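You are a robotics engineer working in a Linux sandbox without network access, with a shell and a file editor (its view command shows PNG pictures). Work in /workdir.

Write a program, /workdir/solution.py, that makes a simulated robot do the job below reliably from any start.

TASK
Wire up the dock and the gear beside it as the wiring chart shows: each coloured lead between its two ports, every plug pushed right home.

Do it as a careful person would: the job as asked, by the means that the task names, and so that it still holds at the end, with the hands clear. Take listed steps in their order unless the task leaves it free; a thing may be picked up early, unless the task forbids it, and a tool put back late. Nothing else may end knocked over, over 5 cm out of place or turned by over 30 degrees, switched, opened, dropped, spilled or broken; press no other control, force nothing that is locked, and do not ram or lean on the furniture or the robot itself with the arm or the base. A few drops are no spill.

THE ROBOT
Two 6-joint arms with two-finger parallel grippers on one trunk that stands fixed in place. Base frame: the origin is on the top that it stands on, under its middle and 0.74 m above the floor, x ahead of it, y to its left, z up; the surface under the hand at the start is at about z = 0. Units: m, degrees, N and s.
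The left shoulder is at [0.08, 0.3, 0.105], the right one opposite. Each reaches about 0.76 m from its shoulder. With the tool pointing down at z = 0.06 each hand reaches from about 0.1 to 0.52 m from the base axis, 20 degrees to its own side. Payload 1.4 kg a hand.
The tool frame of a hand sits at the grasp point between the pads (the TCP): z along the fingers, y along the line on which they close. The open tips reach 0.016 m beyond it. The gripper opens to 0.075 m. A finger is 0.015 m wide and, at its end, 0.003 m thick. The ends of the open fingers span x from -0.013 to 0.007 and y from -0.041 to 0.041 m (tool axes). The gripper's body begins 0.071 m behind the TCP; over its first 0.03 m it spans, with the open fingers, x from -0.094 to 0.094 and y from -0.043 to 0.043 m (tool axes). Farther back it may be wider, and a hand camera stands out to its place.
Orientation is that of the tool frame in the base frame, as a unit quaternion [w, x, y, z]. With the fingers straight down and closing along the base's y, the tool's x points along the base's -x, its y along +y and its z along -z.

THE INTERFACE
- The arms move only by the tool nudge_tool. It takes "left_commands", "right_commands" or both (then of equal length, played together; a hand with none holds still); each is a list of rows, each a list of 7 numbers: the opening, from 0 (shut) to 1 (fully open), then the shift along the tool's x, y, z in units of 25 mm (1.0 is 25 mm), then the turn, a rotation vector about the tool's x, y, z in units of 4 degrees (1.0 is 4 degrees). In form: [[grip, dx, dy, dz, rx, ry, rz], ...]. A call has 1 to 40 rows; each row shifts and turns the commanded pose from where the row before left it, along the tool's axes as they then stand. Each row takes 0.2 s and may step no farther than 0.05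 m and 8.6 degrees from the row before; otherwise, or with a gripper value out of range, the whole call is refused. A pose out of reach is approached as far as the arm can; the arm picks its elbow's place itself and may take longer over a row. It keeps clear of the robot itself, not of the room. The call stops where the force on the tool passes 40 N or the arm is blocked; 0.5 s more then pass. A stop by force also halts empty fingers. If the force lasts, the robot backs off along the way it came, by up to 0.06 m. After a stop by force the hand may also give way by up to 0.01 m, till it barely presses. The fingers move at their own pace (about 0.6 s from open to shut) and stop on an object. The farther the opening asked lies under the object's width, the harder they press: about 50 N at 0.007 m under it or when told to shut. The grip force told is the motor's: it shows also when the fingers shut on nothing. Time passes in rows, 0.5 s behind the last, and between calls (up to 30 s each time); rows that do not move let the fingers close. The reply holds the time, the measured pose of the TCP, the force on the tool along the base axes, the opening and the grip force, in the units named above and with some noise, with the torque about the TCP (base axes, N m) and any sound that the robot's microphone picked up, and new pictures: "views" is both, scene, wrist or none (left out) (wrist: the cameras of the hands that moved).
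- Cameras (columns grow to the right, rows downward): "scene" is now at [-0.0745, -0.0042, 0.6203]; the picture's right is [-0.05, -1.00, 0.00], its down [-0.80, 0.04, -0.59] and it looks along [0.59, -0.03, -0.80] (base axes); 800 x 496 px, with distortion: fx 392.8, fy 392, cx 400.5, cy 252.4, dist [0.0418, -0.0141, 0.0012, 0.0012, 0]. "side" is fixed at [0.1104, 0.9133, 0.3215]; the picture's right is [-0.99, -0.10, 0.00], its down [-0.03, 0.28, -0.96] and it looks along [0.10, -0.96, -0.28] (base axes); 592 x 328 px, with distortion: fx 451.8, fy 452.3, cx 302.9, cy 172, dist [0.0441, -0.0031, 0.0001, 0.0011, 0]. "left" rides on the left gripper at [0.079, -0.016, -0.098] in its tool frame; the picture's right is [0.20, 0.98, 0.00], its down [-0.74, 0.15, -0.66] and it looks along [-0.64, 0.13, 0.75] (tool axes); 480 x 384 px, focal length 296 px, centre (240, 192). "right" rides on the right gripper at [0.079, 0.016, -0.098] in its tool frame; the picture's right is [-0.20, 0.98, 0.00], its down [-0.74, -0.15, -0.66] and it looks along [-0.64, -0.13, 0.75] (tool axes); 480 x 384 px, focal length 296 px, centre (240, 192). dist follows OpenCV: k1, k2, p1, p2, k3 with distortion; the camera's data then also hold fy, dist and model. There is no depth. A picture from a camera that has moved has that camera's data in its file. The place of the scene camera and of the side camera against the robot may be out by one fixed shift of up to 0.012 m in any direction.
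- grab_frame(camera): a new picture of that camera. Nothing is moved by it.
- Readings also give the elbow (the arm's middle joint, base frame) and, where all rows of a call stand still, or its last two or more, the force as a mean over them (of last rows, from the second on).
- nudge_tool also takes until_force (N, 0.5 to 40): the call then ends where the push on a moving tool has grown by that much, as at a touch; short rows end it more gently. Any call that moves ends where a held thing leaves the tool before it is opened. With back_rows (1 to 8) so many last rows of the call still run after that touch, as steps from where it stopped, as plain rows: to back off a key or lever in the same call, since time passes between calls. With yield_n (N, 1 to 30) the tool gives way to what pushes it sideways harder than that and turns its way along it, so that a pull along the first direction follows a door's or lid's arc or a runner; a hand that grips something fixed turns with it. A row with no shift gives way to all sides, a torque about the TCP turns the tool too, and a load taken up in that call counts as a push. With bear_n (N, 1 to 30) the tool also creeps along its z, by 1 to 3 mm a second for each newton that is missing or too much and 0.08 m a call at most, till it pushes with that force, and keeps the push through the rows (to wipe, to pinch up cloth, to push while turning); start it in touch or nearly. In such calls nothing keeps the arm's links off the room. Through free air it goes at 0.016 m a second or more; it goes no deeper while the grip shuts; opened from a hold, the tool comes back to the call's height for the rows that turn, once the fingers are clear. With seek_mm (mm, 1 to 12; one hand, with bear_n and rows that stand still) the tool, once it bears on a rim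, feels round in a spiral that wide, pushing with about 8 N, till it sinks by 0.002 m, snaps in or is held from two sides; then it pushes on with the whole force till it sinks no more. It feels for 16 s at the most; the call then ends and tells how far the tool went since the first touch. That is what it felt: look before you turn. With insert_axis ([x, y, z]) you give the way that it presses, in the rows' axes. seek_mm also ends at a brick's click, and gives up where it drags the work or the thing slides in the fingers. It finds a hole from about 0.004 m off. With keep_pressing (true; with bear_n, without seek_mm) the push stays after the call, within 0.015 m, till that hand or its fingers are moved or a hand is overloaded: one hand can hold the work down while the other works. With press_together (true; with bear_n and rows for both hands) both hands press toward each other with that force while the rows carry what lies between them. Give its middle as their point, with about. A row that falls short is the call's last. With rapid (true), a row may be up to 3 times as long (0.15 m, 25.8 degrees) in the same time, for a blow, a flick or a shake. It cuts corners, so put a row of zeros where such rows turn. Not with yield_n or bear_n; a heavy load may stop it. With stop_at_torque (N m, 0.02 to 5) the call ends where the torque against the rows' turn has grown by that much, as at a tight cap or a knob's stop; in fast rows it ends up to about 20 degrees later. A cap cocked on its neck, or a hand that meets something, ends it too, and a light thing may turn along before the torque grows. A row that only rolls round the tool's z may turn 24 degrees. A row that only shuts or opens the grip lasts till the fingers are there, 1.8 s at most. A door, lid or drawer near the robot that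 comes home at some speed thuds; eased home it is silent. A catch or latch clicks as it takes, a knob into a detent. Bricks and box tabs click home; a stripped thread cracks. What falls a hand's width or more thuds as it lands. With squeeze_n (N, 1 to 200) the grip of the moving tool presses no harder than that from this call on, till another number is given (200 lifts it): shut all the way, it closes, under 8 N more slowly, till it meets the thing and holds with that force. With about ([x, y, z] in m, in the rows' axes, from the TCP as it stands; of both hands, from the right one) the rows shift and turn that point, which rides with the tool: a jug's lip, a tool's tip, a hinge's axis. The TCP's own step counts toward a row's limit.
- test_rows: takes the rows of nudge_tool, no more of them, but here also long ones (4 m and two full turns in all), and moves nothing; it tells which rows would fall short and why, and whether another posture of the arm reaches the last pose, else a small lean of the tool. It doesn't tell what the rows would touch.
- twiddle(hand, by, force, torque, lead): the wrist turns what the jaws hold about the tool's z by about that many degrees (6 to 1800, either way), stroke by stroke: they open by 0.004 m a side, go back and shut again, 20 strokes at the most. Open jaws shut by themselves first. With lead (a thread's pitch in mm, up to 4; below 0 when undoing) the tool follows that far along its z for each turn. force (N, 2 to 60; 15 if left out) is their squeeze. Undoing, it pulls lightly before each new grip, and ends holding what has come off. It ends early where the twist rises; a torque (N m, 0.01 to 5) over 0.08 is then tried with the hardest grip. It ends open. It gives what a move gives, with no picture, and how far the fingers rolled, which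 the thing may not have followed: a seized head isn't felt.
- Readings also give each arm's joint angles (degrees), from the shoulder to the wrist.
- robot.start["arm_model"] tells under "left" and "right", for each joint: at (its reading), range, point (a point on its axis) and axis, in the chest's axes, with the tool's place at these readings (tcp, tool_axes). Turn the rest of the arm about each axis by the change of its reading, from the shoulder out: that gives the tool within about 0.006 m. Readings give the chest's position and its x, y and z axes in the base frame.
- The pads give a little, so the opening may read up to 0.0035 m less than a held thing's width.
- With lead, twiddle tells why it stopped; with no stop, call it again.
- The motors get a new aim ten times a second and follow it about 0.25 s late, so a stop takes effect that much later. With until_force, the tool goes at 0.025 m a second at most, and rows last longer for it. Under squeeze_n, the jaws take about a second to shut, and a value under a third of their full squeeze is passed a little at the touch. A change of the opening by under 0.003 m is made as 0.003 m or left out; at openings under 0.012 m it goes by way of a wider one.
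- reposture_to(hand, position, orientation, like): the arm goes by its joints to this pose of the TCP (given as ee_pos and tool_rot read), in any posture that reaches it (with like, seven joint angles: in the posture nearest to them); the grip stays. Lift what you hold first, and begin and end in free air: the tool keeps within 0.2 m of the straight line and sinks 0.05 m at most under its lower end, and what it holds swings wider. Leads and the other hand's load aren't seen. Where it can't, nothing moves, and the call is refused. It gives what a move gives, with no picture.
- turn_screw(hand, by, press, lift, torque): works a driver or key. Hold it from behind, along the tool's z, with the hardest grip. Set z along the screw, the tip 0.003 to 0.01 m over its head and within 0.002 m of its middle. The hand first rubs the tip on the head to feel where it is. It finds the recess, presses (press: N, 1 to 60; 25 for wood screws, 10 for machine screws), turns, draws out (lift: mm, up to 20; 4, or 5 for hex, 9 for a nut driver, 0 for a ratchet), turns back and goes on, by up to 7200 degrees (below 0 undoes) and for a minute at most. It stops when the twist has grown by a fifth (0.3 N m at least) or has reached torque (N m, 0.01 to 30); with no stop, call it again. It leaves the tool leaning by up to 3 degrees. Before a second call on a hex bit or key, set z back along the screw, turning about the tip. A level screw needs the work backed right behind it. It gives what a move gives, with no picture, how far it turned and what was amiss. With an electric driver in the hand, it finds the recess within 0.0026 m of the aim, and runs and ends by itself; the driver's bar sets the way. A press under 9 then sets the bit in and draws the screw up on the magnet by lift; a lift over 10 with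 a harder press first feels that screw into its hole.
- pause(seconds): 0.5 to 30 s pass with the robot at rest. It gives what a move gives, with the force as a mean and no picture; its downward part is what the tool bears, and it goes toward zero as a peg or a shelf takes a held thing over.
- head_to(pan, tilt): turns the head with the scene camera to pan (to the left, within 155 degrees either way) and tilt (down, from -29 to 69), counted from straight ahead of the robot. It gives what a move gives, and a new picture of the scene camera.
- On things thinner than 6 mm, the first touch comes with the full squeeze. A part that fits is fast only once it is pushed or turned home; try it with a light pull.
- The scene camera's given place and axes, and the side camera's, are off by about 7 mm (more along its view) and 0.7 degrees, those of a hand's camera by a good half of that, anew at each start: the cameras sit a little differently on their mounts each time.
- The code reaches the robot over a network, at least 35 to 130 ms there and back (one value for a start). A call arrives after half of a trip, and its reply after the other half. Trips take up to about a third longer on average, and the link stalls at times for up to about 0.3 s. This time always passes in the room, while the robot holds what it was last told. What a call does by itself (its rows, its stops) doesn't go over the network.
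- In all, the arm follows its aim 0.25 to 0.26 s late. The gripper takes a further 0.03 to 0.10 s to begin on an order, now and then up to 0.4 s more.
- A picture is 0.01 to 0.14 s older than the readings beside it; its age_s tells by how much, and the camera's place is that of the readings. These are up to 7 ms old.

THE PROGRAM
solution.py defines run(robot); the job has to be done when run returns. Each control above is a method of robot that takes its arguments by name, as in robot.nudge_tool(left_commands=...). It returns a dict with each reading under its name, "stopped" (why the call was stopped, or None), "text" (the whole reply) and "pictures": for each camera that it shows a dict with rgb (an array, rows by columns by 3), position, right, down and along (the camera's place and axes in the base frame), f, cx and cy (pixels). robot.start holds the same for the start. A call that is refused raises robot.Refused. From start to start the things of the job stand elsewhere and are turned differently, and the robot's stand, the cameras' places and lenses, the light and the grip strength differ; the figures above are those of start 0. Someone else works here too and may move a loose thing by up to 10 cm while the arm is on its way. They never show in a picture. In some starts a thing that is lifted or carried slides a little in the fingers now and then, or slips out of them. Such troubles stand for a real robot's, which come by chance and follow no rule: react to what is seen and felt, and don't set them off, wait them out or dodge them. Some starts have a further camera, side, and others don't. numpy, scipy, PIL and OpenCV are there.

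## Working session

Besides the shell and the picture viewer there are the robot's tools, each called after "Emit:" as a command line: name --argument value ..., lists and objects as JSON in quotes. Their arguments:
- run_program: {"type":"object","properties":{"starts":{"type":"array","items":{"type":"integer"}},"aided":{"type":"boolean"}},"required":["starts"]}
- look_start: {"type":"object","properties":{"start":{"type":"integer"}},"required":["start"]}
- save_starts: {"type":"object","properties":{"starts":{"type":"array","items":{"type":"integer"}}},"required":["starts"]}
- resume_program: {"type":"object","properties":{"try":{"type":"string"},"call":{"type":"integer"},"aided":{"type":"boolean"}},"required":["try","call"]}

Start 0 reads:
time: 0.0
left_ee_pos: [0.4002, 0.2962, 0.1212]
left_tool_rot: [0.004, -0.004, 1.0, -0.004]
left_contact_force: [0.2, 0.7, 0.7]
left_moment: [0.0, 0.01, 0.03]
left_width: 0.0749
left_gripper_force: 0.0
left_joint angles: [0.3, 24.7, 0.0, 75.3, 79.5, 89.5, 0.8]
left_elbow: [0.19, 0.2991, 0.3452]
right_ee_pos: [0.3996, -0.2969, 0.1307]
right_tool_rot: [0.004, 0.004, 1.0, 0.003]
right_contact_force: [-0.4, -0.5, -0.5]
right_moment: [0.03, 0.01, 0.01]
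right_width: 0.0749
right_gripper_force: 0.0
right_joint angles: [0.2, 24.8, 0.0, 72.9, 81.8, 89.6, 0.7]
right_elbow: [0.1908, -0.2999, 0.3449]
chest position: [-0.0002, 0.0001, 0.105]
chest axes: [[1.0, 0.0, 0.0], [0.0, 1.0, 0.0], [0.0, 0.0, 1.0]]
head pan, tilt: [-2.8, 53.5]
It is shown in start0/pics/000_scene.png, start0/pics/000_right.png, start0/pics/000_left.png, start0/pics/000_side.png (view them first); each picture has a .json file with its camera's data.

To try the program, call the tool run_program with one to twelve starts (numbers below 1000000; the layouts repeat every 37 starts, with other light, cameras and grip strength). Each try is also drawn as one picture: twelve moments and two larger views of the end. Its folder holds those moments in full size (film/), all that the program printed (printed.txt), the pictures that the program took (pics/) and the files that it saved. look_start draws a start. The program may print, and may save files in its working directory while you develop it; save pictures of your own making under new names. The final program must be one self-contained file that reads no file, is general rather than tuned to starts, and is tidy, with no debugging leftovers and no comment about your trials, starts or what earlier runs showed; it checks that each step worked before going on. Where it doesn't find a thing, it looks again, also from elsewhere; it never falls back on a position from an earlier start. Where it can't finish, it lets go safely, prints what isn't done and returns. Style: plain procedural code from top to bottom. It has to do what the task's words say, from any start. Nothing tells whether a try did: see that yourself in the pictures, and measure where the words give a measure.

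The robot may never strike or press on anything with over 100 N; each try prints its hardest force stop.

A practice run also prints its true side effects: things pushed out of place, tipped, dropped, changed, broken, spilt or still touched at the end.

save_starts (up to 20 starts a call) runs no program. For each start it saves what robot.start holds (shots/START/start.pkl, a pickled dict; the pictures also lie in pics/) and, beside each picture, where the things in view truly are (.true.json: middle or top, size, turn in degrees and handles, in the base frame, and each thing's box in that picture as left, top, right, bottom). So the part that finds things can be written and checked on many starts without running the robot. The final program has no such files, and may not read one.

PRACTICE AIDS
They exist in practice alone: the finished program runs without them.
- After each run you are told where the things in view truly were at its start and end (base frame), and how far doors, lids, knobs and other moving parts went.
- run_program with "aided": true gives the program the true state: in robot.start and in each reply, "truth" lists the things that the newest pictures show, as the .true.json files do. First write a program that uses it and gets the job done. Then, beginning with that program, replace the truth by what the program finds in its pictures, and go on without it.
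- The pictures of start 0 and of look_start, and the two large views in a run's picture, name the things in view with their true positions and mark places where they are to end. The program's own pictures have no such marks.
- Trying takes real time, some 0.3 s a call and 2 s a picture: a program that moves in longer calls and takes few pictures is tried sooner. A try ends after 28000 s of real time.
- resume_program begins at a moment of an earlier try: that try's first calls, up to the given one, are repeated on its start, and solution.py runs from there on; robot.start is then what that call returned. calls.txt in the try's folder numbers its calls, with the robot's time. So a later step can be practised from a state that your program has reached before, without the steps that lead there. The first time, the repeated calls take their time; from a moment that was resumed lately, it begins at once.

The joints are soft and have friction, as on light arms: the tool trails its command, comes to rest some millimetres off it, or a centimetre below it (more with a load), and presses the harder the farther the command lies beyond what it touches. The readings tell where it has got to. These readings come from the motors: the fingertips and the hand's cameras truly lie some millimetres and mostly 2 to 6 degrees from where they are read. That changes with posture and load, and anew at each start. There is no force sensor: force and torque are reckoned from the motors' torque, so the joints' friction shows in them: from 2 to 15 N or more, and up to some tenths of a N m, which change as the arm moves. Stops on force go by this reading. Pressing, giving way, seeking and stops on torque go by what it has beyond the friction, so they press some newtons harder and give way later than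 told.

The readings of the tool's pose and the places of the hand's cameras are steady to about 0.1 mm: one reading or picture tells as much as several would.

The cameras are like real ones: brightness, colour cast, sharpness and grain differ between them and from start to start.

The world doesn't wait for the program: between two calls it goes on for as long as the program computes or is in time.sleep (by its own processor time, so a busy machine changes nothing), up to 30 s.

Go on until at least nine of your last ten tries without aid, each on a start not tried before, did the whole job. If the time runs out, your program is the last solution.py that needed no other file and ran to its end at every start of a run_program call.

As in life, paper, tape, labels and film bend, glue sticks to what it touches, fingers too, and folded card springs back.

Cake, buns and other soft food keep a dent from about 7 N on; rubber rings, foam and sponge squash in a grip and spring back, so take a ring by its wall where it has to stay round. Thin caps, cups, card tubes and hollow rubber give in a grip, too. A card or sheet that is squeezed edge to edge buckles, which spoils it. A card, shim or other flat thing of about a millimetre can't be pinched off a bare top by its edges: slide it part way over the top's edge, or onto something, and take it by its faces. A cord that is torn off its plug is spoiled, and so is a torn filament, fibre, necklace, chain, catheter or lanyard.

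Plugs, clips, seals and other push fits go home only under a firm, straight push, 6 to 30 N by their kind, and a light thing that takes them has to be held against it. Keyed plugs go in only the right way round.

```bash
cd /workdir; ls -laR . | head -50; cat start0/pics/*.json; nproc; free -g; python3 -V; pip list 2>/dev/null
```

```text
.:
total 16
drwxr-xr-x  4 agent agent 4096 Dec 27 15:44 .
drwxr-xr-x 22 root  root  4096 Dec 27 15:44 ..
drwxr-xr-x  2 agent agent 4096 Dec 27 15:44 pics
drwxr-xr-x  3 agent agent 4096 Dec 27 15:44 start0

./pics:
total 8
drwxr-xr-x 2 agent agent 4096 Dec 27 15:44 .
drwxr-xr-x 4 agent agent 4096 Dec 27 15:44 ..

./start0:
total 12
drwxr-xr-x 3 agent agent 4096 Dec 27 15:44 .
drwxr-xr-x 4 agent agent 4096 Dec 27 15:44 ..
drwxr-xr-x 2 agent agent 4096 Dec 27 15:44 pics

./start0/pics:
total 1268
drwxr-xr-x 2 agent agent   4096 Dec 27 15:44 .
drwxr-xr-x 3 agent agent   4096 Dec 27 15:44 ..
-rw-r--r-- 1 agent agent    196 Jan  1  1970 000_left.json
-rw-r--r-- 1 agent agent 246756 Jan  1  1970 000_left.png
-rw-r--r-- 1 agent agent    199 Jan  1  1970 000_right.json
-rw-r--r-- 1 agent agent 197904 Jan  1  1970 000_right.png
-rw-r--r-- 1 agent agent    278 Jan  1  1970 000_scene.json
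-rw-r--r-- 1 agent agent 536876 Jan  1  1970 000_scene.png
-rw-r--r-- 1 agent agent    273 Jan  1  1970 000_side.json
-rw-r--r-- 1 agent agent 281439 Jan  1  1970 000_side.png
{"position": [0.3207, 0.2793, 0.219], "right": [-0.2107, 0.9775, -0.0109], "down": [0.7318, 0.1651, 0.6613], "along": [0.6482, 0.1313, -0.75], "f": 296.1, "cx": 240.0, "cy": 192.0, "age_s": 0.105}{"position": [0.3193, -0.2799, 0.2272], "right": [0.2129, 0.977, 0.0094], "down": [0.7316, -0.1657, 0.6612], "along": [0.6476, -0.1339, -0.7502], "f": 296.1, "cx": 240.0, "cy": 192.0, "age_s": 0.121}{"position": [-0.0745, -0.0042, 0.6203], "right": [-0.0487, -0.9988, 0.0], "down": [-0.8031, 0.0392, -0.5946], "along": [0.5939, -0.029, -0.8041], "f": 392.8, "cx": 400.5, "cy": 252.4, "fy": 392.0, "dist": [0.0418, -0.0141, 0.0012, 0.0012, 0], "model": "radial", "age_s": 0.123}{"position": [0.1104, 0.9133, 0.3215], "right": [-0.9948, -0.102, 0.0], "down": [-0.0283, 0.2757, -0.9608], "along": [0.098, -0.9558, -0.2771], "f": 451.8, "cx": 302.9, "cy": 172.0, "fy": 452.3, "dist": [0.0441, -0.0031, 0.0001, 0.0011, 0], "model": "radial", "age_s": 0.1}2
               total        used        free      shared  buff/cache   available
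Mem:               3           0           3           0           0           3
Swap:              0           0           0
Python 3.13.15
```

View /workdir/start0/pics/000_scene.png

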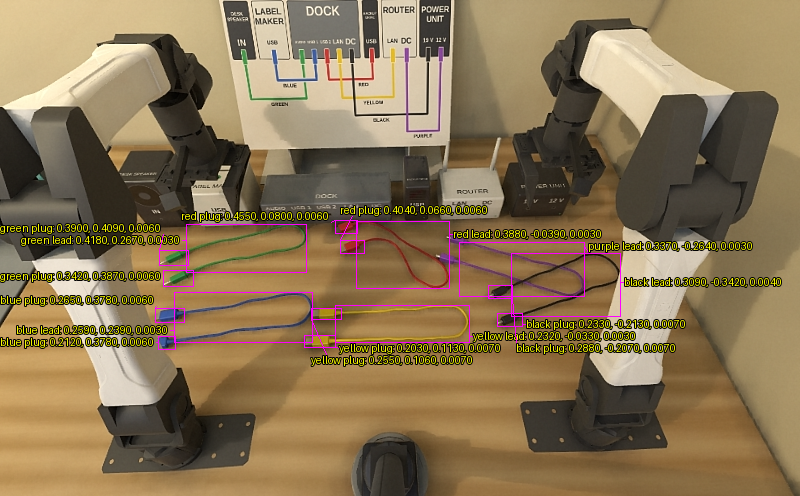

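View /workdir/start0/pics/000_right.png

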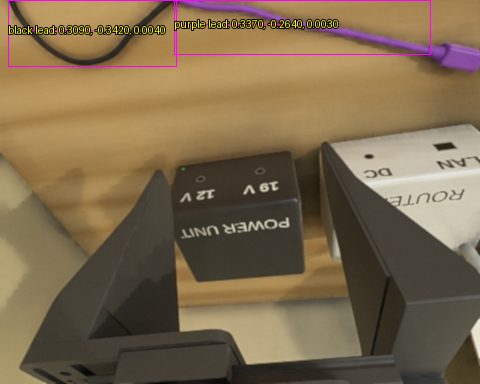

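View /workdir/start0/pics/000_left.png

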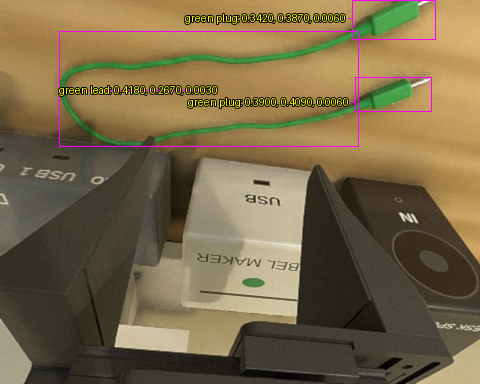

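View /workdir/start0/pics/000_side.png

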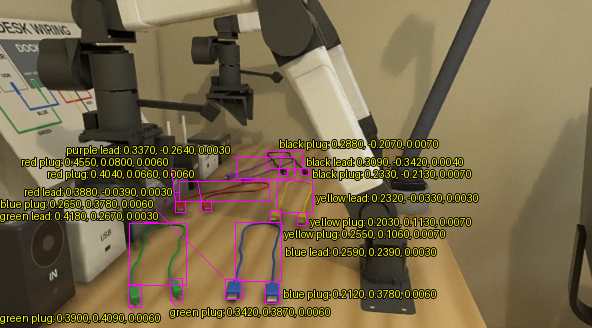

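Emit:
save_starts --starts '[0,1,2,3,4,5,6,7,8,9,10,11,12,13,14,15,16,17,18,19]'

```text
shots/0: start.pkl, pics/000_scene.true.json, pics/000_right.true.json, pics/000_left.true.json, pics/000_side.true.json
shots/1: start.pkl, pics/000_scene.true.json, pics/000_right.true.json, pics/000_left.true.json, pics/000_side.true.json
shots/2: start.pkl, pics/000_scene.true.json, pics/000_right.true.json, pics/000_left.true.json, pics/000_side.true.json
shots/3: start.pkl, pics/000_scene.true.json, pics/000_right.true.json, pics/000_left.true.json, pics/000_side.true.json
shots/4: start.pkl, pics/000_scene.true.json, pics/000_right.true.json, pics/000_left.true.json, pics/000_side.true.json
shots/5: start.pkl, pics/000_scene.true.json, pics/000_right.true.json, pics/000_left.true.json, pics/000_side.true.json
shots/6: start.pkl, pics/000_scene.true.json, pics/000_right.true.json, pics/000_left.true.json, pics/000_side.true.json
shots/7: start.pkl, pics/000_scene.true.json, pics/000_right.true.json, pics/000_left.true.json, pics/000_side.true.json
shots/8: start.pkl, pics/000_scene.true.json, pics/000_right.true.json, pics/000_left.true.json, pics/000_side.true.json
shots/9: start.pkl, pics/000_scene.true.json, pics/000_right.true.json, pics/000_left.true.json, pics/000_side.true.json
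shots/10: start.pkl, pics/000_scene.true.json, pics/000_right.true.json, pics/000_left.true.json, pics/000_side.true.json
shots/11: start.pkl, pics/000_scene.true.json, pics/000_right.true.json, pics/000_left.true.json, pics/000_side.true.json
shots/12: start.pkl, pics/000_scene.true.json, pics/000_right.true.json, pics/000_left.true.json, pics/000_side.true.json
shots/13: start.pkl, pics/000_scene.true.json, pics/000_right.true.json, pics/000_left.true.json, pics/000_side.true.json
shots/14: start.pkl, pics/000_scene.true.json, pics/000_right.true.json, pics/000_left.true.json, pics/000_side.true.json
shots/15: start.pkl, pics/000_scene.true.json, pics/000_right.true.json, pics/000_left.true.json, pics/000_side.true.json
shots/16: start.pkl, pics/000_scene.true.json, pics/000_right.true.json, pics/000_left.true.json, pics/000_side.true.json
shots/17: start.pkl, pics/000_scene.true.json, pics/000_right.true.json, pics/000_left.true.json, pics/000_side.true.json
shots/18: start.pkl, pics/000_scene.true.json, pics/000_right.true.json, pics/000_left.true.json, pics/000_side.true.json
shots/19: start.pkl, pics/000_scene.true.json, pics/000_right.true.json, pics/000_left.true.json, pics/000_side.true.json
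```

Emit:
look_start --start 1

```text
time: 0.0
left_ee_pos: [0.4294, 0.2907, 0.1465]
left_tool_rot: [0.081, -0.001, 0.997, -0.014]
left_contact_force: [4.6, -1.9, 11.1]
left_moment: [0.31, 0.06, -0.05]
left_width: 0.075
left_gripper_force: 0.0
left_joint angles: [0.7, 23.5, 0.0, 70.3, 76.8, 88.6, 1.0]
left_elbow: [0.1851, 0.298, 0.347]
right_ee_pos: [0.3998, -0.2966, 0.1307]
right_tool_rot: [0.004, 0.005, 1.0, 0.004]
right_contact_force: [-0.4, -0.5, -0.5]
right_moment: [0.01, -0.03, 0.02]
right_width: 0.075
right_gripper_force: 0.0
right_joint angles: [0.3, 24.9, 0.0, 72.8, 81.8, 89.5, 0.8]
right_elbow: [0.1909, -0.2989, 0.345]
chest position: [0.0001, 0.0, 0.105]
chest axes: [[1.0, 0.0, 0.0001], [0.0, 1.0, 0.0001], [-0.0001, -0.0001, 1.0]]
head pan, tilt: [-9.2, 52.3]
pictures: runs/002_start1/pics/000_scene.png, runs/002_start1/pics/000_right.png, runs/002_start1/pics/000_left.png, runs/002_start1/pics/000_side.png
```

Emit:
save_starts --starts '[20,21,22,23,24,25,26,27,28,29,30,31,32,33,34,35,36]'

```text
shots/20: start.pkl, pics/000_scene.true.json, pics/000_right.true.json, pics/000_left.true.json, pics/000_side.true.json
shots/21: start.pkl, pics/000_scene.true.json, pics/000_right.true.json, pics/000_left.true.json, pics/000_side.true.json
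shots/22: start.pkl, pics/000_scene.true.json, pics/000_right.true.json, pics/000_left.true.json, pics/000_side.true.json
shots/23: start.pkl, pics/000_scene.true.json, pics/000_right.true.json, pics/000_left.true.json, pics/000_side.true.json
shots/24: start.pkl, pics/000_scene.true.json, pics/000_right.true.json, pics/000_left.true.json, pics/000_side.true.json
shots/25: start.pkl, pics/000_scene.true.json, pics/000_right.true.json, pics/000_left.true.json, pics/000_side.true.json
shots/26: start.pkl, pics/000_scene.true.json, pics/000_right.true.json, pics/000_left.true.json, pics/000_side.true.json
shots/27: start.pkl, pics/000_scene.true.json, pics/000_right.true.json, pics/000_left.true.json, pics/000_side.true.json
shots/28: start.pkl, pics/000_scene.true.json, pics/000_right.true.json, pics/000_left.true.json, pics/000_side.true.json
shots/29: start.pkl, pics/000_scene.true.json, pics/000_right.true.json, pics/000_left.true.json, pics/000_side.true.json
shots/30: start.pkl, pics/000_scene.true.json, pics/000_right.true.json, pics/000_left.true.json, pics/000_side.true.json
shots/31: start.pkl, pics/000_scene.true.json, pics/000_right.true.json, pics/000_left.true.json, pics/000_side.true.json
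shots/32: start.pkl, pics/000_scene.true.json, pics/000_right.true.json, pics/000_left.true.json, pics/000_side.true.json
shots/33: start.pkl, pics/000_scene.true.json, pics/000_right.true.json, pics/000_left.true.json, pics/000_side.true.json
shots/34: start.pkl, pics/000_scene.true.json, pics/000_right.true.json, pics/000_left.true.json, pics/000_side.true.json
shots/35: start.pkl, pics/000_scene.true.json, pics/000_right.true.json, pics/000_left.true.json, pics/000_side.true.json
shots/36: start.pkl, pics/000_scene.true.json, pics/000_right.true.json, pics/000_left.true.json, pics/000_side.true.json
```

```bash
cd /workdir; ls shots/0 shots/0/pics; cat shots/0/pics/000_scene.true.json; echo; python3 -c "
import pickle
s=pickle.load(open('shots/0/start.pkl','rb'))
for k,v in s.items():
    if k=='pictures':
        for c,p in v.items(): print(c,{a:(b if a!='rgb' else b.shape) for a,b in p.items()})
    else: print(k,v)
"; python3 -c "
import cv2, scipy, numpy, PIL; print(cv2.__version__, scipy.__version__, numpy.__version__, PIL.__version__)"; python3 -c "import torch"; python3 -c "import sklearn"; python3 -c "import matplotlib"; which gcc g++ cc clang; fc-list | head
```

```text
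shots/0:
pics
start.pkl

shots/0/pics:
000_left.json
000_left.png
000_left.true.json
000_right.json
000_right.png
000_right.true.json
000_scene.json
000_scene.png
000_scene.true.json
000_side.json
000_side.png
000_side.true.json
{"time_s": 0.0, "things": [{"name": "green lead", "centre": [0.418, 0.267, 0.003], "corners": [[0.355, 0.367, 0.006], [0.418, 0.166, 0.002], [0.464, 0.185, 0.002], [0.403, 0.389, 0.006]], "top_z": 0.006, "box": [186, 224, 306, 272]}, {"name": "green plug", "centre": [0.342, 0.387, 0.006], "size": [0.012, 0.012, 0.052], "yaw": 33.0, "tilt": 90, "foot_top_z": [0.0, 0.012], "box": [163, 270, 193, 286]}, {"name": "green plug", "centre": [0.39, 0.409, 0.006], "size": [0.012, 0.012, 0.052], "yaw": 33.0, "tilt": 90, "foot_top_z": [0.0, 0.012], "box": [159, 250, 188, 265]}, {"name": "blue lead", "centre": [0.259, 0.239, 0.003], "corners": [[0.216, 0.357, 0.006], [0.248, 0.144, 0.002], [0.294, 0.147, 0.002], [0.268, 0.357, 0.006]], "top_z": 0.006, "box": [174, 292, 312, 342]}, {"name": "blue plug", "centre": [0.212, 0.378, 0.006], "size": [0.018, 0.012, 0.047], "yaw": 9.0, "tilt": 90, "foot_top_z": [0.0, 0.012], "box": [158, 336, 175, 349]}, {"name": "blue plug", "centre": [0.265, 0.378, 0.006], "size": [0.018, 0.012, 0.047], "yaw": 9.0, "tilt": 90, "foot_top_z": [0.0, 0.012], "box": [155, 308, 184, 322]}, {"name": "red lead", "centre": [0.388, -0.039, 0.003], "corners": [[0.305, -0.094, 0.002], [0.329, -0.117, 0.002], [0.468, 0.047, 0.006], [0.464, 0.06, 0.006]], "top_z": 0.006, "box": [356, 221, 449, 288]}, {"name": "red plug", "centre": [0.404, 0.066, 0.006], "size": [0.018, 0.012, 0.047], "yaw": 24.0, "tilt": 90, "foot_top_z": [0.0, 0.012], "box": [340, 240, 364, 253]}, {"name": "red plug", "centre": [0.455, 0.08, 0.006], "size": [0.018, 0.012, 0.047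], "yaw": 24.0, "tilt": 90, "foot_top_z": [0.0, 0.012], "box": [335, 220, 357, 233]}, {"name": "yellow lead", "centre": [0.232, -0.033, 0.003], "corners": [[0.203, 0.089, 0.007], [0.212, -0.129, 0.002], [0.257, -0.132, 0.002], [0.256, 0.083, 0.007]], "top_z": 0.007, "box": [335, 305, 469, 342]}, {"name": "yellow plug", "centre": [0.203, 0.113, 0.007], "size": [0.016, 0.014, 0.051], "yaw": 1.0, "tilt": 90, "foot_top_z": [0.0, 0.014], "box": [304, 335, 335, 347]}, {"name": "yellow plug", "centre": [0.255, 0.106, 0.007], "size": [0.016, 0.014, 0.051], "yaw": 1.0, "tilt": 90, "foot_top_z": [0.0, 0.014], "box": [311, 308, 341, 319]}, {"name": "black lead", "centre": [0.309, -0.342, 0.004], "corners": [[0.239, -0.234, 0.007], [0.319, -0.44, 0.002], [0.366, -0.42, 0.002], [0.297, -0.227, 0.007]], "top_z": 0.007, "box": [511, 253, 620, 316]}, {"name": "black plug", "centre": [0.233, -0.213, 0.007], "size": [0.013, 0.013, 0.048], "yaw": 18.0, "tilt": 90, "foot_top_z": [0.0, 0.013], "box": [497, 313, 522, 326]}, {"name": "black plug", "centre": [0.288, -0.207, 0.007], "size": [0.013, 0.013, 0.048], "yaw": 24.0, "tilt": 89, "foot_top_z": [0.0, 0.013], "box": [488, 285, 512, 298]}, {"name": "purple lead", "centre": [0.337, -0.264, 0.003], "corners": [[0.283, -0.349, 0.002], [0.321, -0.365, 0.002], [0.404, -0.166, 0.007], [0.358, -0.14, 0.007]], "top_z": 0.007, "box": [459, 242, 584, 296]}]}
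stopped None
text time: 0.0
left_ee_pos: [0.4002, 0.2962, 0.1212]
left_tool_rot: [0.004, -0.004, 1.0, -0.004]
left_contact_force: [0.2, 0.7, 0.7]
left_moment: [0.0, 0.01, 0.03]
left_width: 0.0749
left_gripper_force: 0.0
left_joint angles: [0.3, 24.7, 0.0, 75.3, 79.5, 89.5, 0.8]
left_elbow: [0.19, 0.2991, 0.3452]
right_ee_pos: [0.3996, -0.2969, 0.1307]
right_tool_rot: [0.004, 0.004, 1.0, 0.003]
right_contact_force: [-0.4, -0.5, -0.5]
right_moment: [0.03, 0.01, 0.01]
right_width: 0.0749
right_gripper_force: 0.0
right_joint angles: [0.2, 24.8, 0.0, 72.9, 81.8, 89.6, 0.7]
right_elbow: [0.1908, -0.2999, 0.3449]
chest position: [-0.0002, 0.0001, 0.105]
chest axes: [[1.0, 0.0, 0.0], [0.0, 1.0, 0.0], [0.0, 0.0, 1.0]]
head pan, tilt: [-2.8, 53.5]
time 0.0
left_ee_pos [0.4002, 0.2962, 0.1212]
left_tool_rot [0.004, -0.004, 1.0, -0.004]
left_contact_force [0.2, 0.7, 0.7]
left_moment [0.0, 0.01, 0.03]
left_width 0.0749
left_gripper_force 0.0
left_joint angles [0.3, 24.7, 0.0, 75.3, 79.5, 89.5, 0.8]
left_elbow [0.19, 0.2991, 0.3452]
right_ee_pos [0.3996, -0.2969, 0.1307]
right_tool_rot [0.004, 0.004, 1.0, 0.003]
right_contact_force [-0.4, -0.5, -0.5]
right_moment [0.03, 0.01, 0.01]
right_width 0.0749
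right_gripper_force 0.0
right_joint angles [0.2, 24.8, 0.0, 72.9, 81.8, 89.6, 0.7]
right_elbow [0.1908, -0.2999, 0.3449]
chest position [-0.0002, 0.0001, 0.105]
chest axes [[1.0, 0.0, 0.0], [0.0, 1.0, 0.0], [0.0, 0.0, 1.0]]
head pan, tilt [-2.8, 53.5]
scene {'position': array([-0.0745, -0.0042,  0.6203]), 'right': array([-0.0487, -0.9988,  0.    ]), 'down': array([-0.8031,  0.0392, -0.5946]), 'along': array([ 0.5939, -0.029 , -0.8041]), 'f': 392.8, 'cx': 400.5, 'cy': 252.4, 'fy': 392.0, 'dist': array([ 0.0418, -0.0141,  0.0012,  0.0012,  0.    ]), 'model': 'radial', 'age_s': 0.123, 'rgb': (496, 800, 3)}
right {'position': array([ 0.3193, -0.2799,  0.2272]), 'right': array([0.2129, 0.977 , 0.0094]), 'down': array([ 0.7316, -0.1657,  0.6612]), 'along': array([ 0.6476, -0.1339, -0.7502]), 'f': 296.1, 'cx': 240.0, 'cy': 192.0, 'age_s': 0.121, 'rgb': (384, 480, 3)}
left {'position': array([0.3207, 0.2793, 0.219 ]), 'right': array([-0.2107,  0.9775, -0.0109]), 'down': array([0.7318, 0.1651, 0.6613]), 'along': array([ 0.6482,  0.1313, -0.75  ]), 'f': 296.1, 'cx': 240.0, 'cy': 192.0, 'age_s': 0.105, 'rgb': (384, 480, 3)}
side {'position': array([0.1104, 0.9133, 0.3215]), 'right': array([-0.9948, -0.102 ,  0.    ]), 'down': array([-0.0283,  0.2757, -0.9608]), 'along': array([ 0.098 , -0.9558, -0.2771]), 'f': 451.8, 'cx': 302.9, 'cy': 172.0, 'fy': 452.3, 'dist': array([ 0.0441, -0.0031,  0.0001,  0.0011,  0.    ]), 'model': 'radial', 'age_s': 0.1, 'rgb': (328, 592, 3)}
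arm_model {'left': {'at': [0.29, 24.66, 0.0, 75.26, 79.55, 89.47, 0.8], 'range': [[-148.0, 173.0], [-88.0, 118.0], [0.0, 0.0], [2.0, 175.0], [-88.0, 88.0], [2.0, 178.0], [-118.0, 118.0]], 'point': [[0.06, 0.3, -0.0409], [0.08, 0.2999, 0.0], [0.08, 0.2999, 0.0], [0.1901, 0.2993, 0.24], [0.4418, 0.298, 0.2569], [0.482, 0.2979, 0.1833], [0.4428, 0.2977, 0.1476]], 'axis': [[0.0, 0.0, -1.0], [0.0051, 1.0, 0.0], [0.0, 0.0, 0.0], [0.0051, 1.0, 0.0], [0.0051, 1.0, 0.0], [0.9999, -0.0051, 0.0094], [-0.0093, 0.0093, 0.9999]], 'slides': [False, False, False, False, False, False, False], 'tcp': [0.4001, 0.2961, 0.0162], 'tool_axes': [[-0.9999, -0.0089, -0.0093], [-0.0088, 0.9999, -0.0094], [0.0093, -0.0093, -0.9999]]}, 'right': {'at': [0.19, 24.8, 0.0, 72.89, 81.8, 89.56, 0.73], 'range': [[-148.0, 173.0], [-88.0, 118.0], [0.0, 0.0], [2.0, 175.0], [-88.0, 88.0], [2.0, 178.0], [-118.0, 118.0]], 'point': [[0.06, -0.3, -0.0409], [0.08, -0.2999, 0.0], [0.08, -0.2999, 0.0], [0.1907, -0.2995, 0.2397], [0.4415, -0.2987, 0.2664], [0.4817, -0.2986, 0.1928], [0.4425, -0.2984, 0.1571]], 'axis': [[0.0, 0.0, 1.0], [-0.0034, 1.0, 0.0], [0.0, 0.0, 0.0], [-0.0034, 1.0, 0.0], [-0.0034, 1.0, 0.0], [-1.0, -0.0034, -0.009], [0.009, 0.0077, -0.9999]], 'slides': [False, False, False, False, False, False, False], 'tcp': [0.3997, -0.297, 0.0257], 'tool_axes': [[-0.9999, 0.0093, -0.0089], [0.0093, 0.9999, 0.0078], [0.009, 0.0077, -0.9999]]}}
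4.12.0 1.16.1 2.3.5 12.3.0Traceback (most recent call last):
  File "<string>", line 1, in <module>
    import torch
ModuleNotFoundError: No module named 'torch'
Traceback (most recent call last):
  File "<string>", line 1, in <module>
    import sklearn
ModuleNotFoundError: No module named 'sklearn'
Traceback (most recent call last):
  File "<string>", line 1, in <module>
    import matplotlib
ModuleNotFoundError: No module named 'matplotlib'
which: no gcc in (/usr/local/sbin:/usr/local/bin:/usr/sbin:/usr/bin:/sbin:/bin)
which: no g++ in (/usr/local/sbin:/usr/local/bin:/usr/sbin:/usr/bin:/sbin:/bin)
which: no cc in (/usr/local/sbin:/usr/local/bin:/usr/sbin:/usr/bin:/sbin:/bin)
which: no clang in (/usr/local/sbin:/usr/local/bin:/usr/sbin:/usr/bin:/sbin:/bin)
bash: fc-list: command not found
```

```bash
mkdir -p /workdir/dev /workdir/v; cd /workdir; cat > dev/mont.py <<'E'
import cv2, numpy as np, sys
def mont(ims, cols, out):
    h=max(i.shape[0] for i in ims); w=max(i.shape[1] for i in ims)
    rows=(len(ims)+cols-1)//cols
    M=np.zeros((rows*h,cols*w,3),np.uint8)
    for k,i in enumerate(ims):
        if i.ndim==2: i=cv2.cvtColor(i,cv2.COLOR_GRAY2BGR)
        M[k//cols*h:k//cols*h+i.shape[0],k%cols*w:k%cols*w+i.shape[1]]=i
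    cv2.imwrite(out,M)
def lab(im,t):
    im=im.copy(); cv2.putText(im,str(t),(4,16),0,0.55,(0,0,0),3); cv2.putText(im,str(t),(4,16),0,0.55,(0,255,255),1); return im
if __name__=='__main__':
    out=sys.argv[1]; cols=int(sys.argv[2]); sc=float(sys.argv[3])
    mont([lab(cv2.resize(cv2.imread(f),None,fx=sc,fy=sc,interpolation=cv2.INTER_CUBIC if sc>1 else cv2.INTER_AREA),f.split('/')[-1][:-4] if 'shots' not in f else f.split('/')[1]) for f in sys.argv[4:]],cols,out)
E
python3 dev/mont.py v/a.png 2 1 shots/{1,2,3,4,5,6}/pics/000_scene.png; python3 dev/mont.py v/b.png 2 1 shots/{7,8,9,10,11,12}/pics/000_scene.png
python3 - <<'E'
import json,glob,collections
c=collections.Counter()
for s in range(37):
    n=set()
    for f in glob.glob(f'shots/{s}/pics/*.true.json'):
        for t in json.load(open(f))['things']: n.add(t['name']); c[t['name']]+=1
print(c)
E
```

```text
Counter({'green plug': 296, 'red plug': 296, 'yellow plug': 296, 'blue plug': 284, 'black plug': 280, 'green lead': 148, 'blue lead': 148, 'red lead': 148, 'yellow lead': 148, 'black lead': 148, 'purple lead': 148, 'purple plug': 28})
```

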